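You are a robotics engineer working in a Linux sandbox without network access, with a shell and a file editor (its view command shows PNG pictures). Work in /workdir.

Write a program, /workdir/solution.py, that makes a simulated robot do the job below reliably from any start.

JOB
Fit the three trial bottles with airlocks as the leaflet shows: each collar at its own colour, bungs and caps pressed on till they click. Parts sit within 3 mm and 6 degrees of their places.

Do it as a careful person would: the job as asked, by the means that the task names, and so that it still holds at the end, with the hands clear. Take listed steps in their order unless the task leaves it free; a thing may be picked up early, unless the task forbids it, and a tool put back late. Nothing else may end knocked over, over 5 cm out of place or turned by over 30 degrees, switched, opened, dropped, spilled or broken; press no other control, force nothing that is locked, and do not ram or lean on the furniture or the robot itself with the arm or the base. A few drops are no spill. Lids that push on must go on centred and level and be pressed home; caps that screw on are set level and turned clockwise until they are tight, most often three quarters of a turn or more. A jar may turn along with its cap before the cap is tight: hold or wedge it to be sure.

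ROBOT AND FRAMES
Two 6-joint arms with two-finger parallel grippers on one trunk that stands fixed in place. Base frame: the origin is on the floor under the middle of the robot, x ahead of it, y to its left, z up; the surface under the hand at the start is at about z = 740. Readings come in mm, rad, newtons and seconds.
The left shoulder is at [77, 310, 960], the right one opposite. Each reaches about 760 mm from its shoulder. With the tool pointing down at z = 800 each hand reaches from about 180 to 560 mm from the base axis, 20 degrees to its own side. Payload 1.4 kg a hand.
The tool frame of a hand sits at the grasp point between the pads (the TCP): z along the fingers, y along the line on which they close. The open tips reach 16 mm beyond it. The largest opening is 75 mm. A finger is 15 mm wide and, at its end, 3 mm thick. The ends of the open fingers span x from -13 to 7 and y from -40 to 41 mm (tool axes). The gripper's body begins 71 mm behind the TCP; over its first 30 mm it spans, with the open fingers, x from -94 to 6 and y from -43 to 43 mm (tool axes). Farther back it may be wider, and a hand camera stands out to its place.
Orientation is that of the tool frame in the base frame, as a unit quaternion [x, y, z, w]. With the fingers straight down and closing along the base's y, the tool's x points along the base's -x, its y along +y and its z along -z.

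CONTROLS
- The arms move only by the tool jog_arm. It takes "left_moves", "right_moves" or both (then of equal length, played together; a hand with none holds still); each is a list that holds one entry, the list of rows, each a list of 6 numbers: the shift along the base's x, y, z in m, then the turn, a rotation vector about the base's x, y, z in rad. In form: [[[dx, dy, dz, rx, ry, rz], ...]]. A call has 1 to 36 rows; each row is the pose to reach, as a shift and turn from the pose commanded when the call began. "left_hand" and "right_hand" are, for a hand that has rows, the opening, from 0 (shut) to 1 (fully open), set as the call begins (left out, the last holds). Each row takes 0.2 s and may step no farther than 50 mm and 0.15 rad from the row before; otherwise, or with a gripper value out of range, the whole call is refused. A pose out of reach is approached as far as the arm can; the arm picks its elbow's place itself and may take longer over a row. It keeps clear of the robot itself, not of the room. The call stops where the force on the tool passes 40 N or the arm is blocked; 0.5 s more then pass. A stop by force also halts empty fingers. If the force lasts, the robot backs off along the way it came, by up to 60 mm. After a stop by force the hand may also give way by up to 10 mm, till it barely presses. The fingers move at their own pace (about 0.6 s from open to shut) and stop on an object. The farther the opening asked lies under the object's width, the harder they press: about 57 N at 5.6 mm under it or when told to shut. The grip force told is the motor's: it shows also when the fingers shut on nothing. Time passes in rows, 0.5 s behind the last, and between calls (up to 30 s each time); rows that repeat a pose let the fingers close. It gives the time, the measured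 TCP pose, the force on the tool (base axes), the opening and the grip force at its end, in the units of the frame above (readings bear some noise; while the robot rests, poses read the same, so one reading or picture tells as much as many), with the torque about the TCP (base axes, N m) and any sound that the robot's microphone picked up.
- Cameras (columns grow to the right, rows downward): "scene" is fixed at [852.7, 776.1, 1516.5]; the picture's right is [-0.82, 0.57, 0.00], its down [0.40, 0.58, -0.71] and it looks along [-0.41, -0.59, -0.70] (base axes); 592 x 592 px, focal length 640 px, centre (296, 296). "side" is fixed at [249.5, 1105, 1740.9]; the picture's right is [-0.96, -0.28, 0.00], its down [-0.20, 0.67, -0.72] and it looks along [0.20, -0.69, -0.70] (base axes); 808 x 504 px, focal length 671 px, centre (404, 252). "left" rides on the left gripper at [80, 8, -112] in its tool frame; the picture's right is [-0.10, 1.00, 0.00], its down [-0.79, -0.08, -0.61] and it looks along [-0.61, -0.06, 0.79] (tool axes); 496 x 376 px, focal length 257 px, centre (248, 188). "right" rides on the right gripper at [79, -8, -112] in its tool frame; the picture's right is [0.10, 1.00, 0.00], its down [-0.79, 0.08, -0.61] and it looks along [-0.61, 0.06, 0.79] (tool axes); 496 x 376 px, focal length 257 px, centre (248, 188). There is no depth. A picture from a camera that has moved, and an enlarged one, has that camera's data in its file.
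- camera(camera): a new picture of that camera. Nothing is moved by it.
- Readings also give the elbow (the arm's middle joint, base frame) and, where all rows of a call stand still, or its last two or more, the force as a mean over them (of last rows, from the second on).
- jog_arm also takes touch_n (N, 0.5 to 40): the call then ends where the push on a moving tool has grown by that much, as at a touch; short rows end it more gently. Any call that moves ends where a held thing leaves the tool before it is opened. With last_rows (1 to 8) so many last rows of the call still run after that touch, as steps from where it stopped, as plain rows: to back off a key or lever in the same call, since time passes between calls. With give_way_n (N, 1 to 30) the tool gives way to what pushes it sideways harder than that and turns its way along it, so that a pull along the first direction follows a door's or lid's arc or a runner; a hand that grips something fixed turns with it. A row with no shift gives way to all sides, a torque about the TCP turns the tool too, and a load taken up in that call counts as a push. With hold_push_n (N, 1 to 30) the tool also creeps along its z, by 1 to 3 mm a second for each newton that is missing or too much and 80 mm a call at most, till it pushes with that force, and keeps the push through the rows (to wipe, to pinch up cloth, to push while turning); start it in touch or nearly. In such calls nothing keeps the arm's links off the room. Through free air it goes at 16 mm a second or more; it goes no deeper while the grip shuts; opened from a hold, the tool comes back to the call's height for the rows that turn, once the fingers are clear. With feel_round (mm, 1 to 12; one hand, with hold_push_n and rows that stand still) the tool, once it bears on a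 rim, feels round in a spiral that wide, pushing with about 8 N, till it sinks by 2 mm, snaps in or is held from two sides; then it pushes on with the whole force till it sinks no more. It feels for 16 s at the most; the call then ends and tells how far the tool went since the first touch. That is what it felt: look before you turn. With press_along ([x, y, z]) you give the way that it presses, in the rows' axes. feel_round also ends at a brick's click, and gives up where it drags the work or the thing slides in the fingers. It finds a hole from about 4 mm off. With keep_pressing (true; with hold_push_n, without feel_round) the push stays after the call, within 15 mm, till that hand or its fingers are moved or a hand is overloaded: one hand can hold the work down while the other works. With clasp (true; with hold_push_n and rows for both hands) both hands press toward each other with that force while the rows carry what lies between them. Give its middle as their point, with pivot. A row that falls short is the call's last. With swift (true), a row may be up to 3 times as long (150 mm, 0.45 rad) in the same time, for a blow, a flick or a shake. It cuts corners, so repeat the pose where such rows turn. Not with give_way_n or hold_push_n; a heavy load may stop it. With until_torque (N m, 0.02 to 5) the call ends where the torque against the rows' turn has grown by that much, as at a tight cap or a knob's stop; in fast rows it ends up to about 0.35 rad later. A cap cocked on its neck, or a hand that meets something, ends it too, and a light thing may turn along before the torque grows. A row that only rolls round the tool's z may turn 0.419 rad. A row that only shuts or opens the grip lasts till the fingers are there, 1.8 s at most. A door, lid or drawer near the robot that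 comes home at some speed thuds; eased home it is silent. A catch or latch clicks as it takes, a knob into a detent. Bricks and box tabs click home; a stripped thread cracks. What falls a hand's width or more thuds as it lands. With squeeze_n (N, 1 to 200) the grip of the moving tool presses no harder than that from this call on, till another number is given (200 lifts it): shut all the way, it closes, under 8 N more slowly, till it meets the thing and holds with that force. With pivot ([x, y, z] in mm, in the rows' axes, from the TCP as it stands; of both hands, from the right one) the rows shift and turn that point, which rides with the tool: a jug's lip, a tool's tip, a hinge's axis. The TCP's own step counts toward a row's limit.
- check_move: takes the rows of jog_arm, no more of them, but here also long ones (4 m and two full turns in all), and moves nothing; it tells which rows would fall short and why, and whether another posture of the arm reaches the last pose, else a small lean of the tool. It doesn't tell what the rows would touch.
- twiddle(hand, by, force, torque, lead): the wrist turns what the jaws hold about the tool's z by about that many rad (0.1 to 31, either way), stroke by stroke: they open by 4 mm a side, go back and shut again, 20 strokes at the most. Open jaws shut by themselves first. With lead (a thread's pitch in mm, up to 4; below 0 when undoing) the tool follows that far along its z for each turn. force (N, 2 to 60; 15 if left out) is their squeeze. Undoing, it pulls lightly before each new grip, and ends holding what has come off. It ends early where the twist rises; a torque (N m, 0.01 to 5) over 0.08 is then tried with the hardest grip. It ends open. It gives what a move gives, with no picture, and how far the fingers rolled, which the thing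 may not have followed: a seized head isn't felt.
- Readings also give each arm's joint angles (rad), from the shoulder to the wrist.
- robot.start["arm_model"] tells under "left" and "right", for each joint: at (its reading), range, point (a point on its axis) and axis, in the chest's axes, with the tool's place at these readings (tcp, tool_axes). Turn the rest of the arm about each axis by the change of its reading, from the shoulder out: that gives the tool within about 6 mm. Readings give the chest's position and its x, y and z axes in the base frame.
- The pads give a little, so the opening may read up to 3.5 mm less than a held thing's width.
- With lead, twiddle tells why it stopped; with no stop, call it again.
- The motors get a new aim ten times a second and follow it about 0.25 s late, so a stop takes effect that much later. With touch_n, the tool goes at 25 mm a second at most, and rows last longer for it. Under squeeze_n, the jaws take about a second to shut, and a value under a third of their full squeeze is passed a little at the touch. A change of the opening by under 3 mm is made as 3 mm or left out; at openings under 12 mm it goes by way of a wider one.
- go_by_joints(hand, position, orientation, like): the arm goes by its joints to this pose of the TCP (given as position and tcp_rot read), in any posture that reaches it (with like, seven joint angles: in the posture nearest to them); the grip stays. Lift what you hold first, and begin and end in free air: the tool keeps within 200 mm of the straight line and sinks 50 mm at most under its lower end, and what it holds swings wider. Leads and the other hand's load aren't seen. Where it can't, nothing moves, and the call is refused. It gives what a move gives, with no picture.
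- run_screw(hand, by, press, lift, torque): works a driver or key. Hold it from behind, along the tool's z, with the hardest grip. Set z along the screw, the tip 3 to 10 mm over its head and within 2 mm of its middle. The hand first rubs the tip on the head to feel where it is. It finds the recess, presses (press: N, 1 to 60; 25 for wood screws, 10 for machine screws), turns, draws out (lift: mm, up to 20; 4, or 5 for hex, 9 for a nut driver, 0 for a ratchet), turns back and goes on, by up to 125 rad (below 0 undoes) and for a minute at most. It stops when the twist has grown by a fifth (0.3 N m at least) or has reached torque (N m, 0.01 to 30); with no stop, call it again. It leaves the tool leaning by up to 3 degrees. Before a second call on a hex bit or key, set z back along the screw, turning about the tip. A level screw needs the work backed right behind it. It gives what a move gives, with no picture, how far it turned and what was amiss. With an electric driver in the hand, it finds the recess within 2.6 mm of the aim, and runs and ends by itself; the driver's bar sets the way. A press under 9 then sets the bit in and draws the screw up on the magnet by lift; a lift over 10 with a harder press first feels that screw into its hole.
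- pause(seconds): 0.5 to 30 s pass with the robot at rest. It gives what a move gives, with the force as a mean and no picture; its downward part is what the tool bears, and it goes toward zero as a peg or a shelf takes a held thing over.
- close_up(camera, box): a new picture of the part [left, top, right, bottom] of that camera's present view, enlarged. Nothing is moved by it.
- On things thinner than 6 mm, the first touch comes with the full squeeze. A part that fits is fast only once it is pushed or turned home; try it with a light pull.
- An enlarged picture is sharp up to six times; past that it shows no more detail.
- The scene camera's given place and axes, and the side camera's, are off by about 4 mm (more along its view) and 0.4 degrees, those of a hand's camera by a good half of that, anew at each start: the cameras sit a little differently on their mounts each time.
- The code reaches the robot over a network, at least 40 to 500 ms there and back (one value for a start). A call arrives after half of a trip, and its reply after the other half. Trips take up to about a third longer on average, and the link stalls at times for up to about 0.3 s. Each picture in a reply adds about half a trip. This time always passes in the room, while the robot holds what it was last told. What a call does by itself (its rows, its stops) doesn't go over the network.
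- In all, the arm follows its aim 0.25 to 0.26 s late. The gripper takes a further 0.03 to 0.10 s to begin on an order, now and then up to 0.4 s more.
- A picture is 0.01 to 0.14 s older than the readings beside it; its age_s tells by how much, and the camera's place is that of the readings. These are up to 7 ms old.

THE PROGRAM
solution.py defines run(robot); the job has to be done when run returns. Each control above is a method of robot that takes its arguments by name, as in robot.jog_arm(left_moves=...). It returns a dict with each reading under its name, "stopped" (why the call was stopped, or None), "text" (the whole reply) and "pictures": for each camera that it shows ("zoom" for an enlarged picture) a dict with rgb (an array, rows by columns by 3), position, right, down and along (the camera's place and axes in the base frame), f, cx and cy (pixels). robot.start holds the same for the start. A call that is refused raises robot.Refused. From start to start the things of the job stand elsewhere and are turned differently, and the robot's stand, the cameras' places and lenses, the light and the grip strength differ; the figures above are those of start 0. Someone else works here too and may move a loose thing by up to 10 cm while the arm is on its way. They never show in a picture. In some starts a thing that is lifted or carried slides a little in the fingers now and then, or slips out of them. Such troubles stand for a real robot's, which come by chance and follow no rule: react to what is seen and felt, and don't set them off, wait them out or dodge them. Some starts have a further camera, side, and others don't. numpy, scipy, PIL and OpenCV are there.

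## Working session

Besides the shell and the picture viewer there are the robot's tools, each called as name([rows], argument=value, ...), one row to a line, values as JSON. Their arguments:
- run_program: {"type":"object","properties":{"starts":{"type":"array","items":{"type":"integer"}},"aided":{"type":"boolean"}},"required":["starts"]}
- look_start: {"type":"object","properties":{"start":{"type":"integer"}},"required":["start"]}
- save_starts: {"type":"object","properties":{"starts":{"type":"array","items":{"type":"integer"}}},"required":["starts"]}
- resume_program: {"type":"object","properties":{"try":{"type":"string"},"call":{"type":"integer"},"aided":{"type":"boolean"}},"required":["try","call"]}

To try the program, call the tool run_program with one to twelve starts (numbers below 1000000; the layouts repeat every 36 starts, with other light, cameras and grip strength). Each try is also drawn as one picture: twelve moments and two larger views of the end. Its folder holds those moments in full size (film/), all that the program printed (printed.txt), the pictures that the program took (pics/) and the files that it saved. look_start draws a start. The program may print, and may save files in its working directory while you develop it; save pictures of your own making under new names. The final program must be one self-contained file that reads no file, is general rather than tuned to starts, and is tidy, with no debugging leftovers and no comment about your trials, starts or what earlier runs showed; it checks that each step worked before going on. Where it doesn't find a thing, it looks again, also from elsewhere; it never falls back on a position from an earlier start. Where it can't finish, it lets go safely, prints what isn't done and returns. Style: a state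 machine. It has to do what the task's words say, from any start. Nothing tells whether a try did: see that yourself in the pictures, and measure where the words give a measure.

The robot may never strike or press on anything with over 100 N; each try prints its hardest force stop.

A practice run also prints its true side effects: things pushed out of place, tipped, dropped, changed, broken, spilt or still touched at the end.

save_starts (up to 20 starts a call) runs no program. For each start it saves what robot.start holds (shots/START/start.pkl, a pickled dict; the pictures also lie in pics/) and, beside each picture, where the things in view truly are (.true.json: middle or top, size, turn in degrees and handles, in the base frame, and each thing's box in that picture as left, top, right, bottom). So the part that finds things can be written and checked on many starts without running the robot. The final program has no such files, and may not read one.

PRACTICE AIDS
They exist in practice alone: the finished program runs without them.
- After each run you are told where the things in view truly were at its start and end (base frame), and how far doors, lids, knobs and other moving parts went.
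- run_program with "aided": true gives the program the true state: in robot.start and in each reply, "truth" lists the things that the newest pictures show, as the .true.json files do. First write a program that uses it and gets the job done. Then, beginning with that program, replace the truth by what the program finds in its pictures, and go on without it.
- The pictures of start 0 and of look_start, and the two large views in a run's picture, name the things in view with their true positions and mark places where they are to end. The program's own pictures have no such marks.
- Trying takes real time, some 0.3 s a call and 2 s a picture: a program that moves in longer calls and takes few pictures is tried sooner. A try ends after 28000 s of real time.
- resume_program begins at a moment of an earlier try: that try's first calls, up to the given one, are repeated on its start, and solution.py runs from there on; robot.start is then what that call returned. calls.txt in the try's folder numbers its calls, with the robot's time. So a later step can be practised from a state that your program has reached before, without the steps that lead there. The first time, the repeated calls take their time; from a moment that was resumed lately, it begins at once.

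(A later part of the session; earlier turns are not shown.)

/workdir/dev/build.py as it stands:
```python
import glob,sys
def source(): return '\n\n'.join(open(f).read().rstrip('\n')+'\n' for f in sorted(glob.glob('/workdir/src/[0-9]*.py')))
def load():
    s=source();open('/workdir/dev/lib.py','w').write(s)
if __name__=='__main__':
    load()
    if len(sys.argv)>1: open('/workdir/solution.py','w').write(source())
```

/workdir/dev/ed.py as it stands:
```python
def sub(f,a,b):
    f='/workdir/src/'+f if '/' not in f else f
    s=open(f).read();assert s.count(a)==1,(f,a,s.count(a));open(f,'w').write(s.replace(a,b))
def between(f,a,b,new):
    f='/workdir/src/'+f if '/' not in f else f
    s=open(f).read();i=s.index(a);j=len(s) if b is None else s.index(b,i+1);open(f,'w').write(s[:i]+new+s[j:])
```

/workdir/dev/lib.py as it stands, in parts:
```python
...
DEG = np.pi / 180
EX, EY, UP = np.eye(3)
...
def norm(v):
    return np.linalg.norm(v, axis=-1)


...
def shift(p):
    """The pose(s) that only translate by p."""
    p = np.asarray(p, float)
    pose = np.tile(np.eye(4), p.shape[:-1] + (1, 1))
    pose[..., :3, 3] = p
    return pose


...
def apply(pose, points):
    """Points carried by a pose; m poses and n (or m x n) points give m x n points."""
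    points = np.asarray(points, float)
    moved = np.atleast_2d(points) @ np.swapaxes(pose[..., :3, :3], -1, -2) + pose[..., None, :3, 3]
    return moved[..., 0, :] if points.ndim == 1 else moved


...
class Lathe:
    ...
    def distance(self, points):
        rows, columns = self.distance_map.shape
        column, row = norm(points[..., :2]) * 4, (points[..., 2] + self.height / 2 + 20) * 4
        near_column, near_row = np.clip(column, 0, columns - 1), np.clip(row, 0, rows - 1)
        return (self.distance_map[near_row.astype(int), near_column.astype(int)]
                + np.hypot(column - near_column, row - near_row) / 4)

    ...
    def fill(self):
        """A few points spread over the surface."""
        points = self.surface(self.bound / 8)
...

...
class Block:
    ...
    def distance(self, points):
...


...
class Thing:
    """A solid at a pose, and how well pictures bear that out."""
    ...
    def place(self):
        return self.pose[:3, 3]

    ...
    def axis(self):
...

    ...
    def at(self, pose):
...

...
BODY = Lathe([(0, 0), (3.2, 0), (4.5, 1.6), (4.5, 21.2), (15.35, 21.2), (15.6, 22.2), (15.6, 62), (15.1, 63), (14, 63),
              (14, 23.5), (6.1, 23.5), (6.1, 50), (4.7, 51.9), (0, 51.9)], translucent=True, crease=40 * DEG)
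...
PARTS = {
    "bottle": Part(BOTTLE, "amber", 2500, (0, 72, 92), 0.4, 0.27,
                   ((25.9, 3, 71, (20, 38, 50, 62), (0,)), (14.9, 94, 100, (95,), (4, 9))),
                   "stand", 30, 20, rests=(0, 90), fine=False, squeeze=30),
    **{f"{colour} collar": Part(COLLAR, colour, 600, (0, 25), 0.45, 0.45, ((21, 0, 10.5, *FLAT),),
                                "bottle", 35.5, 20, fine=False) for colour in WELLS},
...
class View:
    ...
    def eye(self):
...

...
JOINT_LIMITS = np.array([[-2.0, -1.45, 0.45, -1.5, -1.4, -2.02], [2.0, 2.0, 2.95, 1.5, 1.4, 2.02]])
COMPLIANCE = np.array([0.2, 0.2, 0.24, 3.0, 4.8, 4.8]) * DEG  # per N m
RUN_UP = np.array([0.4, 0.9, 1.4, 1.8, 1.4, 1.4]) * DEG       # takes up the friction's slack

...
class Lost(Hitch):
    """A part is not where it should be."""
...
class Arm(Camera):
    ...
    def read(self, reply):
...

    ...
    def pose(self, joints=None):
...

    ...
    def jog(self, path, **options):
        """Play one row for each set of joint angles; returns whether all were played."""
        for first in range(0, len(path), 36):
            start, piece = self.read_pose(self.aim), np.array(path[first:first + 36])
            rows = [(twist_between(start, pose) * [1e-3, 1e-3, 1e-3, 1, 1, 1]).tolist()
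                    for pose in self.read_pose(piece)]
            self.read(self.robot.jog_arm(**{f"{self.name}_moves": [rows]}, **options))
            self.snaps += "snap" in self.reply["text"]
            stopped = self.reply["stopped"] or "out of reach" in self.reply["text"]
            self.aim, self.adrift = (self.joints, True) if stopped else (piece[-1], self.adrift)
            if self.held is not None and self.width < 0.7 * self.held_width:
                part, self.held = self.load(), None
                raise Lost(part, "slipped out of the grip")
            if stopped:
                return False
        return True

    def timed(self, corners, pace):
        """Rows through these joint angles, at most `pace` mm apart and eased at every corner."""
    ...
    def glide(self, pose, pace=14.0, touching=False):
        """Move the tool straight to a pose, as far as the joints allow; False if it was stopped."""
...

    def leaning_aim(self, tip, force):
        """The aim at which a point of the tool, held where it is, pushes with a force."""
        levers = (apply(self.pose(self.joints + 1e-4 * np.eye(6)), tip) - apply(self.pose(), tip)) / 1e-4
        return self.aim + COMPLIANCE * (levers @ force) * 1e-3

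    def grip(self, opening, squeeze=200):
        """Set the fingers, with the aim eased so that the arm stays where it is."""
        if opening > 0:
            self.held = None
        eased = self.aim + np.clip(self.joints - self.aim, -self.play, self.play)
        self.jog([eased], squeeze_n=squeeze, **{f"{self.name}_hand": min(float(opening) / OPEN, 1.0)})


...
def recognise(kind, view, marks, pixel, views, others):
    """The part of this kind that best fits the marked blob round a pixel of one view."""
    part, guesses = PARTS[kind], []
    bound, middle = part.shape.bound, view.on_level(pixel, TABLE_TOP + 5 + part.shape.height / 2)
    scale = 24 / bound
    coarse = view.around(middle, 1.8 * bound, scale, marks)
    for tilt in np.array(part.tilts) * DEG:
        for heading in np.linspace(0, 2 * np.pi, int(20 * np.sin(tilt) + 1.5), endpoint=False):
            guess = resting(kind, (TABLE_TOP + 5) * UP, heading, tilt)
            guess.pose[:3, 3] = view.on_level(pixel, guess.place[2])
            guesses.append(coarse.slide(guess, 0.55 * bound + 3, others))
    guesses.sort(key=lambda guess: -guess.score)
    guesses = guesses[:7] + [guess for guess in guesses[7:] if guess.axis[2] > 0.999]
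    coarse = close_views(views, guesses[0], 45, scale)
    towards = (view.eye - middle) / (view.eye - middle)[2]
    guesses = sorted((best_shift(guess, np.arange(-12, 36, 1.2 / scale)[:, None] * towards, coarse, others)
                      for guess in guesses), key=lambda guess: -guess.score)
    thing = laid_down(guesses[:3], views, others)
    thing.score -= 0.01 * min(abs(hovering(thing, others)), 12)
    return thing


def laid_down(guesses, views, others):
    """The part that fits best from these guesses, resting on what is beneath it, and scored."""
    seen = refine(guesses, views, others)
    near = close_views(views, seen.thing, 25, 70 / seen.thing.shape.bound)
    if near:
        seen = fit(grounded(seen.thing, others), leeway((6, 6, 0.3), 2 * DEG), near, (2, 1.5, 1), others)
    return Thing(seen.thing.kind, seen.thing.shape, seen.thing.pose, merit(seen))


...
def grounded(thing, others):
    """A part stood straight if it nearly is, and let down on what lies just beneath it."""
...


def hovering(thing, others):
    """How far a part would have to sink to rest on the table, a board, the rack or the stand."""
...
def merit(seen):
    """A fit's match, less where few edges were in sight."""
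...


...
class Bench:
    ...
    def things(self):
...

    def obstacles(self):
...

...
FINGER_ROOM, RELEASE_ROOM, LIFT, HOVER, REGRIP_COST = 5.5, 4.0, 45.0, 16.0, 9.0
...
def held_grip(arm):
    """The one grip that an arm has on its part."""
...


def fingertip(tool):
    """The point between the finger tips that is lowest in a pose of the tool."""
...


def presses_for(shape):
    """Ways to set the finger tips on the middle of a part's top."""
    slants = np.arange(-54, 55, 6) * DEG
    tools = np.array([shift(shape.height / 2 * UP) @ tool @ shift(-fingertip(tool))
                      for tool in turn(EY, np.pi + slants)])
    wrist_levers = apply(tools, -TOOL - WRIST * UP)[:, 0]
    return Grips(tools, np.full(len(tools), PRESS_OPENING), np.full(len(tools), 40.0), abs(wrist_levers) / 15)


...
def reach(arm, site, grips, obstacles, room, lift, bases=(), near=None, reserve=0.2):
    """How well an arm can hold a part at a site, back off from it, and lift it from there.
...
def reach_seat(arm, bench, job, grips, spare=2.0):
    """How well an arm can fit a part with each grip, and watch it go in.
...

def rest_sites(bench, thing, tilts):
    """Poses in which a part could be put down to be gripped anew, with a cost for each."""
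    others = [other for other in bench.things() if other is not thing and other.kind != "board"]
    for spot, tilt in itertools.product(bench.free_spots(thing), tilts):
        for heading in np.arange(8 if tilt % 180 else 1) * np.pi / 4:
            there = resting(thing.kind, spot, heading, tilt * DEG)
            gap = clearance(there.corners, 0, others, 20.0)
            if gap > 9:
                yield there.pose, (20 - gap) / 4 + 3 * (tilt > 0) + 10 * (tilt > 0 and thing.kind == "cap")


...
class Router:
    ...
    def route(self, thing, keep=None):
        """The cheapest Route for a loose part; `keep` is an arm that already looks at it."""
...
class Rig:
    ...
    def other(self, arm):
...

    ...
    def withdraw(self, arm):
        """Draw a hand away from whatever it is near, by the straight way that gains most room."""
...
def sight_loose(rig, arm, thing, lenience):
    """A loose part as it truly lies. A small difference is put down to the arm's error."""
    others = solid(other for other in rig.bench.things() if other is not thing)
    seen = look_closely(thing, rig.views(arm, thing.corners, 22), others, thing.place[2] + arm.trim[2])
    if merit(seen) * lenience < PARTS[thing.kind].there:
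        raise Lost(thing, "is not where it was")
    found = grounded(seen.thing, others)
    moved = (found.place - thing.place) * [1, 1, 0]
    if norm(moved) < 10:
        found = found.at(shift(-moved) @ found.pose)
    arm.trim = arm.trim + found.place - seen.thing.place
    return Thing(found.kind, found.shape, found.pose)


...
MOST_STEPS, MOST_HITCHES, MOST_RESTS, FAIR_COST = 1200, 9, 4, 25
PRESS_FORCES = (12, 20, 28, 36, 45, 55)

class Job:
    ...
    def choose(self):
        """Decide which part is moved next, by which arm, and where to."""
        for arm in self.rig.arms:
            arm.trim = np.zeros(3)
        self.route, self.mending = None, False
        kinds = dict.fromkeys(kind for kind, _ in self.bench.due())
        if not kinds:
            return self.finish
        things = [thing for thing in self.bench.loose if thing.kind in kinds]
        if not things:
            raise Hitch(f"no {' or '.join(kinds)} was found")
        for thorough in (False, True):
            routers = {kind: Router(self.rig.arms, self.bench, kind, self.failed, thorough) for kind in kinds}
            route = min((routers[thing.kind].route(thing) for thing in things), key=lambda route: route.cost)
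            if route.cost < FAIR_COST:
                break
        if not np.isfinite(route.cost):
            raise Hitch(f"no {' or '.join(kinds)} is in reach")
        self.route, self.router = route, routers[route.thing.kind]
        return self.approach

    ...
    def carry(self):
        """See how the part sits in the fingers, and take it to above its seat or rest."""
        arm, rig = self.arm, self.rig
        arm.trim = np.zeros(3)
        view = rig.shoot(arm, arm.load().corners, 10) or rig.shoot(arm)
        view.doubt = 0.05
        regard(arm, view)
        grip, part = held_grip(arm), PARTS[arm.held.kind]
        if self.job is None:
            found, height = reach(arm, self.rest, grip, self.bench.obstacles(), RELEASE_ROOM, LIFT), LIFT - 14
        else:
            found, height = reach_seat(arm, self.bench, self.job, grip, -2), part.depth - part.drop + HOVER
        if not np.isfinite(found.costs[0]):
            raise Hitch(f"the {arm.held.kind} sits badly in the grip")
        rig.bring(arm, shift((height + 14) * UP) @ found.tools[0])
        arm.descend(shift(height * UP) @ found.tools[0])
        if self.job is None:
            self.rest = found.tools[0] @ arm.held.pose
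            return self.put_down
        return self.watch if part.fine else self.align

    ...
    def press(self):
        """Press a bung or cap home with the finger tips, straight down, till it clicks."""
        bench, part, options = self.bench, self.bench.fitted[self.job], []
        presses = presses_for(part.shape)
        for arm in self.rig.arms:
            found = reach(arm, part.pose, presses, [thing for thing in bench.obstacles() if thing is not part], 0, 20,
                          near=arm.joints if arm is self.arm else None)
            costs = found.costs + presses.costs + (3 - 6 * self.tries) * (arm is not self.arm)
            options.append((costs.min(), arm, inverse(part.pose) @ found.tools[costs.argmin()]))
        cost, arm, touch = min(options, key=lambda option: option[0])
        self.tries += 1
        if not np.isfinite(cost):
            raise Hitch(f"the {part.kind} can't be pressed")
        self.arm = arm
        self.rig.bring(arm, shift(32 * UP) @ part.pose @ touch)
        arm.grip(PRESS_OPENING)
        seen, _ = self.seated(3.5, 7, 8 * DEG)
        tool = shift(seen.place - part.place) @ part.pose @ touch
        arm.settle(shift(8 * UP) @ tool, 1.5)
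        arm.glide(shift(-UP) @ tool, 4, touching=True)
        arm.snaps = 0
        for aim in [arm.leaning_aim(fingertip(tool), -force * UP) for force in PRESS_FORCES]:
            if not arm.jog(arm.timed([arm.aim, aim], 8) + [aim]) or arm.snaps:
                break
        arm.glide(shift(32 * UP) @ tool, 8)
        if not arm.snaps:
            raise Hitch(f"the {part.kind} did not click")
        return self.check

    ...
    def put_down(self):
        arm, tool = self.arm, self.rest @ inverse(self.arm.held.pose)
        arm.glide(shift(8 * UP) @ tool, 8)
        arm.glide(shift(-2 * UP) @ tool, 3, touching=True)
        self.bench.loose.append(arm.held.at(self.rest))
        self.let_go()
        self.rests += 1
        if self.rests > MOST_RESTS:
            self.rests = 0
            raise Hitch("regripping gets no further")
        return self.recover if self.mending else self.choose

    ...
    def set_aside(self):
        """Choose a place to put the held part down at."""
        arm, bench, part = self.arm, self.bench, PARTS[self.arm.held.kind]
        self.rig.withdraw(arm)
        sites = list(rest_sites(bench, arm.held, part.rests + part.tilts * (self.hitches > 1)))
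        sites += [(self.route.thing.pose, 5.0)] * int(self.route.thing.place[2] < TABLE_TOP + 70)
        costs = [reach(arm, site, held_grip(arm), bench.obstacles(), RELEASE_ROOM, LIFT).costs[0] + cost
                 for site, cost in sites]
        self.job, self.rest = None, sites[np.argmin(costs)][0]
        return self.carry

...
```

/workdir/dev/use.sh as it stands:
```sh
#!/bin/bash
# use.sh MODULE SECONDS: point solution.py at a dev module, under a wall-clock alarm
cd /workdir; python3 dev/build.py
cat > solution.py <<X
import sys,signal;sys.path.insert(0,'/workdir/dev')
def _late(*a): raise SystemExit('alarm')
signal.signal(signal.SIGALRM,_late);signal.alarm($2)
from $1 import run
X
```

```bash
cd /workdir/dev; cat ed.py; grep -n "fill" ../src/10_geometry.py; cat > e.py <<'E'
from ed import *
sub('40_robot','''COMPLIANCE = np.array([0.2, 0.2, 0.24, 3.0, 4.8, 4.8]) * DEG  # per N m
''','''COMPLIANCE = np.array([0.2, 0.2, 0.24, 5.2, 5.2, 5.2]) * DEG  # per N m
FLEX = 0.13                                                   # the links' give, as a share of the motors'
''')
sub('40_robot','''            if self.held is not None and self.width < 0.7 * self.held_width:
''','''            if self.held is not None and (self.width < 0.7 * self.held_width or "left the tool" in self.reply["text"]):
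''')
between('40_robot','    def leaning_aim','    def grip(','''    def push_down(self, tip, forces):
        """Push straight down with a point of the tool, ever harder, till something snaps or the point slides."""
        joints, aim, self.snaps = self.joints, self.aim, 0
        levers = (apply(self.pose(joints + 1e-4 * np.eye(6)), tip) - apply(self.pose(), tip))[:, 2] / 1e-4
        for leads in np.outer(forces, -COMPLIANCE * levers * 1e-3):
            pushed = self.jog(self.timed([self.aim, aim + leads], 8) + [aim + leads])
            slide = apply(self.pose(), tip) - apply(self.pose(joints + FLEX * leads), tip)
            if not pushed or self.snaps or norm(slide * [1, 1, 0.3]) > 7:
                return

''')
sub('80_job','PRESS_FORCES = (12, 20, 28, 36, 45, 55)','PRESS_FORCES = (8, 14, 20, 26, 32, 39, 46, 54)')
between('80_job','''        arm.snaps = 0
        for aim in''','        arm.glide(shift(32 * UP) @ tool, 8)','''        arm.push_down(fingertip(tool), PRESS_FORCES)
''')
sub('65_grasping','abs(wrist_levers) / 15','abs(wrist_levers) / 9')
sub('65_grasping','def rest_sites(','''def reach_rest(arm, bench, site):
    """How well an arm can put its part down at a site; from a little above it, if the fingers stick out."""
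    for drop in (0, 3, 6, 10, 14):
        found = reach(arm, shift(drop * UP) @ site, held_grip(arm), bench.obstacles(), RELEASE_ROOM, LIFT)
        found.costs += 2 * drop
        if np.isfinite(found.costs[0]):
            break
    return found


def rest_sites(''')
sub('80_job','''        grip, part = held_grip(arm), PARTS[arm.held.kind]
        if self.job is None:
            found, height = reach(arm, self.rest, grip, self.bench.obstacles(), RELEASE_ROOM, LIFT), LIFT - 14
        else:
            found, height = reach_seat(arm, self.bench, self.job, grip, -2), part.depth - part.drop + HOVER
''','''        part = PARTS[arm.held.kind]
        if self.job is None:
            found, height = reach_rest(arm, self.bench, self.rest), LIFT - 14
        else:
            found, height = reach_seat(arm, self.bench, self.job, held_grip(arm), -2), part.depth - part.drop + HOVER
''')
sub('80_job','self.bench.loose.append(arm.held.at(self.rest))','self.bench.loose.append(grounded(arm.held.at(self.rest), self.bench.furniture))')
sub('80_job','''        costs = [reach(arm, site, held_grip(arm), bench.obstacles(), RELEASE_ROOM, LIFT).costs[0] + cost
                 for site, cost in sites]
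''','''        costs = [reach_rest(arm, bench, site).costs[0] + cost for site, cost in sites]
''')
sub('80_job','''        for arm in self.rig.arms:
            self.rig.withdraw(arm)
        if self.job in''','''        if self.lost is not None and self.lost not in self.bench.loose:
            self.lost = self.lost.at(shift(-max(hovering(self.lost, self.bench.things()), 0) * UP) @ self.lost.pose)
            self.bench.loose.append(self.lost)
            self.arm.grip(self.route.width + 2 * FINGER_ROOM)
        for arm in self.rig.arms:
            self.rig.withdraw(arm)
            arm.trim = np.zeros(3)
        if self.job in''')
sub('50_finding','''    return Thing(seen.thing.kind, seen.thing.shape, seen.thing.pose, merit(seen))
''','''    inside = apply(seen.thing.pose, seen.thing.shape.fill)
    buried = sum((other.distance(inside) < -3).mean() for other in others if other.kind in ("rack", "leaflet"))
    return Thing(seen.thing.kind, seen.thing.shape, seen.thing.pose, merit(seen) - max(buried - 0.15, 0))
''')
sub('75_looking','''    if merit(seen) * lenience < PARTS[thing.kind].there:
        raise Lost(thing, "is not where it was")
    found = grounded(seen.thing, others)
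''','''    found = grounded(seen.thing, others)
    sunk = arm.trim[2] + found.place[2] - seen.thing.place[2]
    if merit(seen) * lenience < PARTS[thing.kind].there or abs(sunk) > 15 * lenience:
        raise Lost(thing, "is not where it was")
''')
E
python3 e.py; python3 build.py; cat t_parts.py; python3 - <<'E'
from lib import *
print(BODY.fill.shape, (BODY.fill[:,2]<-10).mean(), np.abs(BODY.fill[BODY.fill[:,2]<-11]).max(0))
E
```

```text
def sub(f,a,b):
    f='/workdir/src/'+f if '/' not in f else f
    s=open(f).read();assert s.count(a)==1,(f,a,s.count(a));open(f,'w').write(s.replace(a,b))
def between(f,a,b,new):
    f='/workdir/src/'+f if '/' not in f else f
    s=open(f).read();i=s.index(a);j=len(s) if b is None else s.index(b,i+1);open(f,'w').write(s[:i]+new+s[j:])
156:        inside = cv2.fillPoly(np.zeros(size, np.uint8), [np.int32(outline * 16)], 1, shift=4)
168:    def fill(self):
from data import *
import time,lib
ALL=['bottle']*3+['red collar','yellow collar','green collar']+['cap','body','bung','bell']*3
def furniture(n,V,S):
    f=f'/workdir/tmp/furn{n}.pkl'
    if not os.path.exists(f): pickle.dump(find_furniture(V,S),open(f,'wb'))
    return pickle.load(open(f,'rb'))
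def truth(n,S):
    T=things(n);d=S.place-[t for t in T if 'stand' in t['name']][0]['centre']
    return [(t['name'].replace('amber ','').replace('airlock ',''),np.array(t['centre'])+d,t['tilt']) for t in T if 'stand' not in t['name']]
if __name__=='__main__':
  ims=[];lab=[]
  for n in map(int,sys.argv[1:]):
    V,S,_=loadrun(n);F=furniture(n,V,S);t=time.process_time();cnt=[0];rc=lib.recognise
    def r(*a): cnt[0]+=1;return rc(*a)
    lib.recognise=r;P=find_parts(ALL,V,F+[S],([150,-420],[800,F[5].place[1]+60]));lib.recognise=rc;T=truth(n,S)
    print(n,'%.1fs'%(time.process_time()-t),cnt,len(P));o=[]
    pickle.dump(P,open(f'/workdir/tmp/parts{n}.pkl','wb'))
    for p in P:
        c=[t for t in T if t[0]==p.kind and norm(t[1]-p.place)<20];tl=angle_between(p.axis,UP)/DEG
        bad=c and (norm(c[0][1]-p.place)>6.5 or abs(tl-c[0][2])>7)
        o.append('%s %.2f'%(p.kind[:4],p.score)+(' ?%s %d'%(p.place.round(),tl) if not c else ' !%s %d/%d'%((p.place-c[0][1]).round(),tl,c[0][2]) if bad else ''))
        if bad or p.score<PARTS[p.kind].sure:
            v=(close_views(V,p,30,9)+[V[-1]])[0];ims.append(crop(draw(v,p),v.project(p.place)*2,p.shape.bound*v.scale(p.place)*3,200));lab.append('%d %s'%(n,p.kind))
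    print('  ','; '.join(o));m=[t for t in T if not any(p.kind==t[0] and norm(t[1]-p.place)<20 for p in P)]
    if m: print('   MISSED',m)
  if ims: montage(ims,6,'/workdir/tmp/a%s.png'%sys.argv[1],1,lab)
(40, 3) 0.25 [ 2.98745736  4.44459753 31.5       ]Traceback (most recent call last):
  File "/workdir/dev/e.py", line 2, in <module>
    sub('40_robot','''COMPLIANCE = np.array([0.2, 0.2, 0.24, 3.0, 4.8, 4.8]) * DEG  # per N m
    ~~~^^^^^^^^^^^^^^^^^^^^^^^^^^^^^^^^^^^^^^^^^^^^^^^^^^^^^^^^^^^^^^^^^^^^^^^^^^^^^^^^^^^^^^
    ''','''COMPLIANCE = np.array([0.2, 0.2, 0.24, 5.2, 5.2, 5.2]) * DEG  # per N m
    ^^^^^^^^^^^^^^^^^^^^^^^^^^^^^^^^^^^^^^^^^^^^^^^^^^^^^^^^^^^^^^^^^^^^^^^^^^^^^^
    FLEX = 0.13                                                   # the links' give, as a share of the motors'
    ^^^^^^^^^^^^^^^^^^^^^^^^^^^^^^^^^^^^^^^^^^^^^^^^^^^^^^^^^^^^^^^^^^^^^^^^^^^^^^^^^^^^^^^^^^^^^^^^^^^^^^^^^^
    ''')
    ^^^^
  File "/workdir/dev/ed.py", line 3, in sub
    s=open(f).read();assert s.count(a)==1,(f,a,s.count(a));open(f,'w').write(s.replace(a,b))
      ~~~~^^^
FileNotFoundError: [Errno 2] No such file or directory: '/workdir/src/40_robot'
```

```bash
cd /workdir/dev; sed -i "s/f='\/workdir\/src\/'+f if/f='\/workdir\/src\/'+f.removesuffix('.py')+'.py' if/" ed.py; python3 - <<'E'
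s=open('e.py').read()
s=s.replace("merit(seen) - max(buried - 0.15, 0))","merit(seen) - buried * (seen.thing.axis[2] < 0.95))")
open('e.py','w').write(s)
E
python3 e.py; python3 build.py; cat data.py | head -30; ls ../runs/*/data.pkl | tr '\n' ' '
```

```text
from util import *
from lib import *
import os
def draw(v,th,others=(),s=2,im=None,col=(0,255,0),step=1.0):
    if im is None: im=cv2.resize(v.rgb,None,fx=s,fy=s,interpolation=cv2.INTER_CUBIC)
    for u in v.outline(th,step,others)[1]: cv2.circle(im,(int(u[0]*s),int(u[1]*s)),1,col,-1)
    return im
def crop(im,u,r,out=300): return cv2.resize(cv2.getRectSubPix(im,(int(2*r),int(2*r)),(float(u[0]),float(u[1]))),(out,out),interpolation=cv2.INTER_AREA)
DIRS={int(d.split('start')[1].split('/')[0])%36:d for d in sorted(glob.glob('/workdir/runs/*/data.pkl')) if int(d.split('/')[3][:3])>=16}
def loadrun(n):
    keep,S,arms,se=pickle.load(open(DIRS[n],'rb'));V=[]
    for c,pic,pose,scr in keep:
        v=View(pic,pose);v.screens=scr+TRUNK;v.cam=c;v.doubt=3.0 if c=='scene' else 4.5;v.full=pic['f']<258 or (c=='scene' and abs(pic['cx']-296)<1 and abs(pic['cy']-296)<1);V.append(v)
    return V,Thing('stand',STAND,S),arms
def plan(V,z,x0,x1,y0,y1,s):
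    g=np.stack(np.meshgrid(np.arange(x1,x0,-1/s),np.arange(y1,y0,-1/s),indexing='ij'),-1);g=np.dstack([g,np.full(g.shape[:2],z)]);out=np.zeros(g.shape,'uint8')
    for v in sorted(V,key=lambda v:not v.full):
        u=v.project(g);m=((u>1)&(u<v.size-1)).all(-1);out[m]=cv2.remap(v.rgb,(u-.5).astype('f'),None,cv2.INTER_LINEAR)[m]
    for x in range(int(x0//100*100+100),int(x1),100): r=int((x1-x)*s);cv2.line(out,(0,r),(10,r),(255,0,0));cv2.putText(out,str(x),(12,r+4),0,.4,(255,0,0))
    for y in range(int(y0//100*100+100),int(y1),100): c=int((y1-y)*s);cv2.line(out,(c,0),(c,10),(255,0,0));cv2.putText(out,str(y),(c-12,22),0,.4,(255,0,0))
    return out
../runs/010_start8/data.pkl ../runs/011_start18/data.pkl ../runs/011_start2/data.pkl ../runs/011_start21/data.pkl ../runs/011_start33/data.pkl ../runs/016_start0/data.pkl ../runs/016_start12/data.pkl ../runs/016_start21/data.pkl ../runs/016_start27/data.pkl ../runs/016_start33/data.pkl ../runs/016_start7/data.pkl ../runs/017_start7/data.pkl ../runs/023_start7/data.pkl ../runs/024_start7/data.pkl ../runs/029_start1/data.pkl ../runs/029_start10/data.pkl ../runs/029_start3/data.pkl ../runs/029_start4/data.pkl ../runs/029_start5/data.pkl ../runs/029_start9/data.pkl ../runs/030_start12/data.pkl ../runs/030_start21/data.pkl ../runs/030_start3/data.pkl ../runs/030_start9/data.pkl ../runs/031_start12/data.pkl ../runs/031_start21/data.pkl ../runs/031_start25/data.pkl ../runs/031_start31/data.pkl ../runs/031_start8/data.pkl ../runs/031_start9/data.pkl 
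```

```bash
cd /workdir/dev; rm -f ../tmp/furn*.pkl; (python3 t_parts.py 31 25 12 8 9 > /tmp/a.txt &  python3 t_parts.py 21 1 3 4 5 10 > /tmp/b.txt; wait); cat /tmp/a.txt /tmp/b.txt | cut -c1-330
```

```text
31 49.9s [25] 18
   bott 0.60; bott 0.47; bott 0.56; red  0.66; yell 0.66; gree 0.64; bung 0.63; bung 0.61; bung 0.58 ?[378. 274. 754.] 61; bell 0.63; bell 0.62; bell 0.57; body 0.44; body 0.40; body 0.32; cap 0.73 ?[ 483. -203.  757.] 3; cap 0.78; cap 0.68 ?[ 369. -151.  747.] 4
25 58.1s [26] 18
   bott 0.56; bott 0.49; bott 0.54; red  0.59; yell 0.62; gree 0.64; bung 0.56; bung 0.52 ?[391. 417. 763.] 1; bell 0.65; bell 0.58; bell 0.56; bung 0.60; body 0.35; body 0.40; body 0.32; cap 0.67 ?[434. -62. 756.] 1; cap 0.68; cap 0.65 ?[ 349. -109.  746.] 1
12 42.4s [21] 18
   bott 0.58; bott 0.55; bott 0.54 ![10.  1. -0.] 0/0; red  0.63; yell 0.64; gree 0.65; bung 0.61; bung 0.57; bung 0.58 ?[340. 421. 752.] 0; bell 0.65; bell 0.68; bell 0.52; body 0.38 ![ 2.  8. -9.] 0/0; body 0.41; body 0.38; cap 0.70 ?[341. -37. 746.] 0; cap 0.69 ?[ 466. -159.  746.] 1; cap 0.71
8 62.4s [33] 18
   bott 0.52; bott 0.53; red  0.62; yell 0.70; gree 0.66; bung 0.59 ?[391. 355. 762.] 1; bung 0.61; bung 0.55; bell 0.61; bell 0.70; bell 0.59; body 0.42; body 0.41; body 0.34; cap 0.69; cap 0.72 ?[ 432. -113.  756.] 0; cap 0.66 ?[ 363. -119.  746.] 0; bott 0.33 ![  2.  17. -10.] 69/46
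9 63.8s [27] 18
   bott 0.51; bott 0.53; bott 0.51; red  0.61; yell 0.66; gree 0.68 ![5. 4. 1.] 0/0; bung 0.55 ?[454. 290. 760.] 120; bung 0.61; bell 0.62; bell 0.63; bell 0.65; bung 0.63; body 0.37; body 0.41; body 0.44; cap 0.66 ?[ 348. -184.  746.] 0; cap 0.72 ?[ 440. -212.  756.] 0; cap 0.71
21 49.1s [23] 18
   bott 0.51; bott 0.55; bott 0.57; red  0.64; yell 0.62; gree 0.62; bung 0.60 ?[378. 316. 762.] 0; bung 0.60; bell 0.67; bell 0.60; bung 0.51; bell 0.69; body 0.42; body 0.40; body 0.41; cap 0.61; cap 0.69 ?[ 330. -170.  745.] 1; cap 0.74 ?[ 337. -233.  747.] 2
1 47.8s [23] 18
   bott 0.57; bott 0.58; bott 0.59; red  0.66; yell 0.68; gree 0.61; bung 0.60; bung 0.56 ?[356. 413. 752.] 0; bell 0.65; bell 0.61; bell 0.60; bung 0.59; body 0.42; body 0.40; body 0.43; cap 0.70 ?[437. -59. 755.] 0; cap 0.69; cap 0.61 ?[ 381. -130.  753.] 23
3 49.0s [22] 18
   bott 0.56 ![7. 2. 1.] 90/90; bott 0.54; bott 0.59; red  0.65; yell 0.67; gree 0.59; bung 0.56 ![5. 5. 1.] 0/0; bung 0.54; bung 0.53 ?[309. 341. 752.] 0; bell 0.62; bell 0.65; bell 0.52; body 0.42; body 0.39; body 0.39; cap 0.68 ?[ 411. -228.  756.] 2; cap 0.64; cap 0.70 ?[ 299. -245.  747.] 3
4 45.8s [21] 18
   bott 0.58; bott 0.47 ![-3.  7. -0.] 0/0; bott 0.53 ![-5.  6. -0.] 0/0; red  0.68; yell 0.66; gree 0.68 ![-7.  5.  0.] 0/0; bell 0.63; bell 0.66; bell 0.66; bung 0.60 ![-5.  4.  0.] 1/0; bung 0.50; bung 0.52 ?[239. 436. 752.] 1; body 0.35 ?[410. 481. 737.] 86; body 0.31; body 0.45; cap 0.63 ?[ 325. -194.  756.] 1; cap 0.71; ca
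   MISSED [('body', array([ 448.18, -157.62,  781.  ]), 0)]
5 60.4s [28] 18
   bott 0.53; bott 0.53; bott 0.54; red  0.66; yell 0.68; gree 0.65; bell 0.59; bell 0.65; bung 0.58; bung 0.59; bung 0.59 ?[342. 243. 762.] 0; bell 0.61; body 0.39; body 0.33; body 0.34; cap 0.67 ?[ 431. -255.  756.] 1; cap 0.74 ?[ 287. -313.  746.] 0; cap 0.66
10 58.3s [28] 18
   bott 0.60; bott 0.61; bott 0.59; red  0.66; yell 0.64; gree 0.72; bung 0.48 ?[433. 373. 762.] 65; bung 0.58; bell 0.61; bell 0.61; bung 0.56; bell 0.65; body 0.43; body 0.42; body 0.37; cap 0.74 ?[ 432. -162.  755.] 1; cap 0.72 ?[415. -51. 756.] 0; cap 0.65
```

```bash
cd /workdir/dev; cat > e.py <<'E'
from ed import *
sub('50_finding','''    thing.score -= 0.01 * min(abs(hovering(thing, others)), 12)
''','''    thing.score -= np.interp(hovering(thing, others), (-20, -10, 0, 12), (0.3, 0.1, 0, 0.12))
''')
E
python3 e.py; python3 build.py; python3 t_parts.py 4 | cut -c1-400; cat s.py; ./use.sh drive 3300
```

```text
4 58.9s [25] 18
   bott 0.58; bott 0.47 ![-3.  7. -0.] 0/0; bott 0.53 ![-5.  6. -0.] 0/0; red  0.68; yell 0.66; gree 0.68 ![-7.  5.  0.] 0/0; bell 0.63; bell 0.66; bell 0.66; bung 0.60 ![-5.  4.  0.] 1/0; bung 0.50; bung 0.52 ?[239. 436. 752.] 1; body 0.31; body 0.45; body 0.42; cap 0.63 ?[ 325. -194.  756.] 1; cap 0.71; cap 0.65 ?[303. -84. 756.] 1
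"""Short summary of runs: s.py NNN"""
import sys,glob,re
for d in sorted(glob.glob('/workdir/runs/%s*'%sys.argv[1])):
    try: L=open(d+'/out.txt').read().split('\n')
    except OSError: continue
    print('==',d.split('/')[-1]);line=[];looks=0;last=None;st=None
    for l in L:
        m=re.match(r'(\w+) call (\d+)',l)
        if m:
            st=m[1];call=m[2]
            if st=='pick': line.append('%s%s:%s'%(last[0],call,last[1]));looks=0
            if st in('release',): line[-1]+='/%d'%looks
            if st in('survey','search','put_down','set_aside'): line.append('<%s>'%st)
        m=re.match(r'\s+route (?:\w+ )?(\w+) \[.*\] t(\d+) (\w)\w+ cost (\S+) slant (\d+)',l)
        if m: last=(m[1][:3],'%s%s%s'%(m[3],m[5],'t'+m[2] if int(m[2])>8 else ''))
        if l.startswith('    fit') and st in('align','insert'): looks+=1
        if l.startswith('##'): line.append('\n   !!%s %s %s\n'%(call,st,l[3:].replace('Trying again: ','')))
        if l.startswith('END'): line.append('\n'+l)
    print(' '.join(line))
```

run_program(starts=[48,61,67,42,60,64], aided=true)

```text
start 48: the program ran to its end; ended at 1442 s after 732 calls; force stops 0; side effects: none; picture: runs/037_start48/film.png
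truly, at the start (base frame, mm): trial bottle stand middle [526.0, 257.0, 755.0], turned -136.0 degrees; amber bottle middle [620.0, 638.0, 800.0], turned -110.0 degrees; red collar middle [532.0, 563.0, 755.0], turned -174.0 degrees; airlock body middle [385.0, 69.0, 781.0], turned -137.0 degrees; airlock bell middle [555.0, 116.0, 750.0], turned 13.0 degrees; amber bottle middle [607.0, 543.0, 800.0], turned -90.0 degrees; yellow collar middle [509.0, 464.0, 755.0], turned 54.0 degrees; airlock body middle [708.0, -15.0, 756.0], turned 87.0 degrees; airlock bell middle [477.0, 106.0, 753.0], turned 179.0 degrees; amber bottle middle [591.0, 448.0, 800.0], turned -87.0 degrees; green collar middle [522.0, 624.0, 755.0], turned -90.0 degrees; airlock body middle [541.0, -34.0, 781.0], turned 7.0 degrees; airlock bell middle [359.0, -104.0, 753.0], turned -25.0 degrees; bung middle [387.0, 662.0, 752.0], turned 63.0 degrees; airlock cap middle [462.0, -12.0, 755.0], turned -167.0 degrees; bung middle [379.0, 528.0, 752.0], turned -152.0 degrees
truly, at the end (base frame, mm): trial bottle stand middle [526.0, 257.0, 755.0], turned -136.0 degrees; amber bottle middle [528.0, 254.0, 800.0], turned 167.0 degrees; red collar middle [588.0, 312.0, 835.0], turned 155.0 degrees; airlock body middle [469.0, 195.0, 872.0], turned -125.0 degrees; airlock bell middle [588.0, 312.0, 882.0], turned -63.0 degrees; amber bottle middle [589.0, 312.0, 800.0], turned -133.0 degrees; yellow collar middle [529.0, 255.0, 835.0], turned 38.0 degrees; airlock body middle [589.0, 312.0, 872.0], turned 80.0 degrees; airlock bell middle [470.0, 196.0, 882.0], turned -167.0 degrees; amber bottle middle [470.0, 195.0, 800.0], turned -118.0 degrees; green collar middle [470.0, 195.0, 835.0],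 turned -152.0 degrees; airlock body middle [528.0, 255.0, 872.0], turned 36.0 degrees; airlock bell middle [526.0, 255.0, 882.0], turned 36.0 degrees; bung middle [589.0, 312.0, 850.0], turned 46.0 degrees; airlock cap middle [528.0, 255.0, 901.0], turned -140.0 degrees; bung middle [528.0, 254.0, 850.0], turned 177.0 degrees
Trying again: the bottle slipped out of the grip.

start 61: the program ran to its end; ended at 1618 s after 733 calls; force stops 0; side effects: none; picture: runs/037_start61/film.png
truly, at the start (base frame, mm): trial bottle stand middle [528.0, 249.0, 755.0], turned -178.0 degrees; amber bottle middle [572.0, 554.0, 800.0], turned -94.0 degrees; red collar middle [525.0, 455.0, 755.0], turned -169.0 degrees; airlock body middle [444.0, -156.0, 781.0], turned 103.0 degrees; airlock bell middle [539.0, -173.0, 763.0], turned -56.0 degrees; amber bottle middle [665.0, 531.0, 790.0], turned 178.0 degrees; yellow collar middle [450.0, 436.0, 755.0], turned 84.0 degrees; airlock body middle [666.0, -99.0, 771.0], turned -15.0 degrees; airlock bell middle [651.0, -40.0, 753.0], turned 10.0 degrees; amber bottle middle [687.0, 377.0, 765.0], turned 90.0 degrees; green collar middle [487.0, 558.0, 755.0], turned -94.0 degrees; airlock body middle [659.0, 18.0, 756.0], turned 90.0 degrees; airlock bell middle [376.0, 55.0, 753.0], turned 100.0 degrees; bung middle [348.0, 565.0, 754.0], turned -52.0 degrees; airlock cap middle [343.0, -8.0, 745.0], turned 133.0 degrees; bung middle [411.0, 499.0, 762.0], turned -65.0 degrees
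truly, at the end (base frame, mm): trial bottle stand middle [528.0, 249.0, 755.0], turned -178.0 degrees; amber bottle middle [444.0, 241.0, 800.0], turned -140.0 degrees; red collar middle [612.0, 249.0, 835.0], turned 158.0 degrees; airlock body middle [445.0, 241.0, 872.0], turned 151.0 degrees; airlock bell middle [527.0, 244.0, 882.0], turned -51.0 degrees; amber bottle middle [528.0, 244.0, 800.0], turned 161.0 degrees; yellow collar middle [529.0, 244.0, 835.0], turned 55.0 degrees; airlock body middle [528.0, 244.0, 872.0], turned 8.0 degrees; airlock bell middle [612.0, 249.0, 882.0], turned 57.0 degrees; amber bottle middle [612.0, 249.0, 800.0], turned 126.0 degrees; green collar middle [445.0, 242.0, 835.0], turned -108.0 degrees; airlock body middle [612.0, 249.0, 872.0], turned -12.0 degrees; airlock bell middle [445.0, 241.0, 882.0], turned 132.0 degrees; bung middle [612.0, 249.0, 850.0], turned 66.0 degrees; airlock cap middle [445.0, 241.0, 901.0], turned 179.0 degrees; bung middle [528.0, 244.0, 850.0], turned -110.0 degrees
Trying again: the bottle slipped out of the grip.
Trying again: the bottle is not where it was.

start 67: the program ran to its end; ended at 1535 s after 774 calls; force stops 0; side effects: none; picture: runs/037_start67/film.png
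truly, at the start (base frame, mm): trial bottle stand middle [527.0, 59.0, 755.0], turned -159.0 degrees; amber bottle middle [569.0, 489.0, 800.0], turned 21.0 degrees; red collar middle [472.0, 400.0, 755.0], turned -90.0 degrees; airlock body middle [674.0, -208.0, 781.0], turned -163.0 degrees; airlock bell middle [451.0, -44.0, 750.0], turned -164.0 degrees; amber bottle middle [547.0, 345.0, 800.0], turned 13.0 degrees; yellow collar middle [471.0, 320.0, 755.0], turned -90.0 degrees; airlock body middle [719.0, -127.0, 755.0], turned -88.0 degrees; airlock bell middle [551.0, -283.0, 763.0], turned -112.0 degrees; amber bottle middle [679.0, 312.0, 782.0], turned -27.0 degrees; green collar middle [485.0, 469.0, 755.0], turned -76.0 degrees; airlock body middle [412.0, -235.0, 771.0], turned 120.0 degrees; airlock bell middle [566.0, -74.0, 763.0], turned 43.0 degrees; bung middle [333.0, 512.0, 754.0], turned -26.0 degrees; airlock cap middle [506.0, -117.0, 755.0], turned 128.0 degrees; bung middle [353.0, 342.0, 762.0], turned -53.0 degrees
truly, at the end (base frame, mm): trial bottle stand middle [527.0, 59.0, 755.0], turned -159.0 degrees; amber bottle middle [529.0, 55.0, 800.0], turned -18.0 degrees; red collar middle [607.0, 86.0, 835.0], turned -131.0 degrees; airlock body middle [529.0, 55.0, 872.0], turned -140.0 degrees; airlock bell middle [607.0, 85.0, 882.0], turned 102.0 degrees; amber bottle middle [451.0, 25.0, 800.0], turned -26.0 degrees; yellow collar middle [530.0, 55.0, 835.0], turned -114.0 degrees; airlock body middle [608.0, 85.0, 872.0], turned -86.0 degrees; airlock bell middle [451.0, 25.0, 882.0], turned -78.0 degrees; amber bottle middle [608.0, 85.0, 800.0], turned -64.0 degrees; green collar middle [452.0, 25.0, 835.0], turned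 -130.0 degrees; airlock body middle [450.0, 25.0, 872.0], turned 139.0 degrees; airlock bell middle [529.0, 54.0, 882.0], turned 78.0 degrees; bung middle [608.0, 85.0, 850.0], turned 38.0 degrees; airlock cap middle [450.0, 25.0, 901.0], turned 86.0 degrees; bung middle [451.0, 25.0, 850.0], turned -123.0 degrees
Trying again: the bung sits badly in the grip.

start 42: the program ran to its end; ended at 1531 s after 795 calls; force stops 0; side effects: none; picture: runs/037_start42/film.png
truly, at the start (base frame, mm): trial bottle stand middle [535.0, 137.0, 755.0], turned -162.0 degrees; amber bottle middle [738.0, 511.0, 765.0], turned -93.0 degrees; red collar middle [524.0, 467.0, 755.0], turned 133.0 degrees; airlock body middle [417.0, 9.0, 771.0], turned 72.0 degrees; airlock bell middle [507.0, -110.0, 763.0], turned 139.0 degrees; amber bottle middle [596.0, 431.0, 800.0], turned -100.0 degrees; yellow collar middle [504.0, 339.0, 755.0], turned 39.0 degrees; airlock body middle [501.0, 26.0, 755.0], turned -133.0 degrees; airlock bell middle [662.0, -47.0, 750.0], turned 93.0 degrees; amber bottle middle [686.0, 311.0, 765.0], turned 48.0 degrees; green collar middle [509.0, 562.0, 755.0], turned 18.0 degrees; airlock body middle [447.0, -107.0, 781.0], turned 88.0 degrees; airlock bell middle [660.0, -147.0, 753.0], turned 115.0 degrees; bung middle [446.0, 566.0, 762.0], turned -101.0 degrees; airlock cap middle [428.0, -45.0, 755.0], turned -90.0 degrees; bung middle [457.0, 439.0, 762.0], turned 164.0 degrees
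truly, at the end (base frame, mm): trial bottle stand middle [535.0, 137.0, 755.0], turned -162.0 degrees; amber bottle middle [617.0, 159.0, 800.0], turned -99.0 degrees; red collar middle [616.0, 160.0, 835.0], turned 108.0 degrees; airlock body middle [456.0, 105.0, 872.0], turned 90.0 degrees; airlock bell middle [536.0, 132.0, 882.0], turned 156.0 degrees; amber bottle middle [536.0, 133.0, 800.0], turned -143.0 degrees; yellow collar middle [536.0, 134.0, 835.0], turned 11.0 degrees; airlock body middle [617.0, 159.0, 872.0], turned -6.0 degrees; airlock bell middle [616.0, 159.0, 882.0], turned -3.0 degrees; amber bottle middle [456.0, 105.0, 800.0], turned 98.0 degrees; green collar middle [457.0, 104.0, 835.0], turned -24.0 degrees; airlock body middle [536.0, 133.0, 872.0], turned 106.0 degrees; airlock bell middle [457.0, 106.0, 882.0], turned 178.0 degrees; bung middle [536.0, 133.0, 850.0], turned -160.0 degrees; airlock cap middle [456.0, 105.0, 901.0], turned -163.0 degrees; bung middle [456.0, 105.0, 850.0], turned 122.0 degrees
Trying again: the bung sits badly in the grip.
Trying again: the bung sits badly in the grip.

start 60: the program ran to its end; ended at 1805 s after 895 calls; force stops 0; side effects: none; picture: runs/037_start60/film.png
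truly, at the start (base frame, mm): trial bottle stand middle [404.0, 201.0, 755.0], turned -168.0 degrees; amber bottle middle [682.0, 540.0, 766.0], turned 93.0 degrees; red collar middle [546.0, 468.0, 755.0], turned -20.0 degrees; airlock body middle [483.0, -243.0, 771.0], turned 45.0 degrees; airlock bell middle [624.0, -201.0, 753.0], turned -170.0 degrees; amber bottle middle [698.0, 434.0, 765.0], turned -85.0 degrees; yellow collar middle [506.0, 388.0, 755.0], turned 166.0 degrees; airlock body middle [286.0, -188.0, 771.0], turned -41.0 degrees; airlock bell middle [547.0, -260.0, 750.0], turned 175.0 degrees; amber bottle middle [591.0, 272.0, 766.0], turned 180.0 degrees; green collar middle [485.0, 540.0, 755.0], turned -88.0 degrees; airlock body middle [469.0, -212.0, 765.0], turned 98.0 degrees; airlock bell middle [418.0, -153.0, 763.0], turned -163.0 degrees; bung middle [366.0, 545.0, 762.0], turned 54.0 degrees; airlock cap middle [290.0, -21.0, 745.0], turned -69.0 degrees; bung middle [351.0, 452.0, 752.0], turned -121.0 degrees
truly, at the end (base frame, mm): trial bottle stand middle [404.0, 201.0, 755.0], turned -168.0 degrees; amber bottle middle [405.0, 196.0, 800.0], turned -119.0 degrees; red collar middle [488.0, 214.0, 835.0], turned -40.0 degrees; airlock body middle [323.0, 180.0, 872.0], turned 177.0 degrees; airlock bell middle [323.0, 179.0, 882.0], turned -129.0 degrees; amber bottle middle [487.0, 213.0, 800.0], turned 165.0 degrees; yellow collar middle [406.0, 196.0, 835.0], turned 131.0 degrees; airlock body middle [405.0, 196.0, 872.0], turned -54.0 degrees; airlock bell middle [487.0, 214.0, 882.0], turned -117.0 degrees; amber bottle middle [323.0, 180.0, 800.0], turned -133.0 degrees; green collar middle [322.0, 181.0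, 835.0], turned -77.0 degrees; airlock body middle [487.0, 213.0, 872.0], turned 111.0 degrees; airlock bell middle [405.0, 196.0, 882.0], turned -126.0 degrees; bung middle [323.0, 180.0, 850.0], turned 66.0 degrees; airlock cap middle [405.0, 196.0, 901.0], turned 32.0 degrees; bung middle [405.0, 196.0, 850.0], turned 146.0 degrees
Trying again: the body is not where it was.
Trying again: the body is not in its seat.
Trying again: the body is not in the grip.
Trying again: the body is not where it was.
Trying again: the body is not where it was.

start 64: the program ran to its end; ended at 1455 s after 738 calls; force stops 0; side effects: none; picture: runs/037_start64/film.png
truly, at the start (base frame, mm): trial bottle stand middle [481.0, 199.0, 755.0], turned 21.0 degrees; amber bottle middle [582.0, 608.0, 800.0], turned 67.0 degrees; red collar middle [483.0, 524.0, 755.0], turned -55.0 degrees; airlock body middle [449.0, 83.0, 755.0], turned -103.0 degrees; airlock bell middle [572.0, -16.0, 763.0], turned 61.0 degrees; amber bottle middle [661.0, 511.0, 765.0], turned 90.0 degrees; yellow collar middle [461.0, 433.0, 755.0], turned -88.0 degrees; airlock body middle [314.0, -112.0, 771.0], turned -110.0 degrees; airlock bell middle [491.0, -72.0, 763.0], turned -98.0 degrees; amber bottle middle [560.0, 414.0, 800.0], turned -166.0 degrees; green collar middle [457.0, 593.0, 755.0], turned -88.0 degrees; airlock body middle [293.0, 62.0, 771.0], turned 28.0 degrees; airlock bell middle [620.0, -3.0, 753.0], turned 46.0 degrees; bung middle [346.0, 618.0, 762.0], turned -161.0 degrees; airlock cap middle [412.0, 2.0, 755.0], turned -163.0 degrees; bung middle [405.0, 533.0, 762.0], turned -3.0 degrees
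truly, at the end (base frame, mm): trial bottle stand middle [481.0, 199.0, 755.0], turned 21.0 degrees; amber bottle middle [402.0, 172.0, 800.0], turned 12.0 degrees; red collar middle [402.0, 172.0, 835.0], turned -46.0 degrees; airlock body middle [557.0, 233.0, 872.0], turned 34.0 degrees; airlock bell middle [478.0, 204.0, 882.0], turned 45.0 degrees; amber bottle middle [479.0, 204.0, 800.0], turned 9.0 degrees; yellow collar middle [480.0, 205.0, 835.0], turned 141.0 degrees; airlock body middle [402.0, 172.0, 872.0], turned -73.0 degrees; airlock bell middle [557.0, 233.0, 882.0], turned -104.0 degrees; amber bottle middle [557.0, 233.0, 800.0], turned 169.0 degrees; green collar middle [557.0, 234.0, 835.0], turned -127.0 degrees; airlock body middle [479.0, 204.0, 872.0], turned 64.0 degrees; airlock bell middle [401.0, 172.0, 882.0], turned 99.0 degrees; bung middle [479.0, 204.0, 850.0], turned 143.0 degrees; airlock cap middle [402.0, 172.0, 901.0], turned -141.0 degrees; bung middle [402.0, 172.0, 850.0], turned -57.0 degrees
Trying again: the body is not where it was.
Trying again: the body is not where it was.
Trying again: no cap was found.
```

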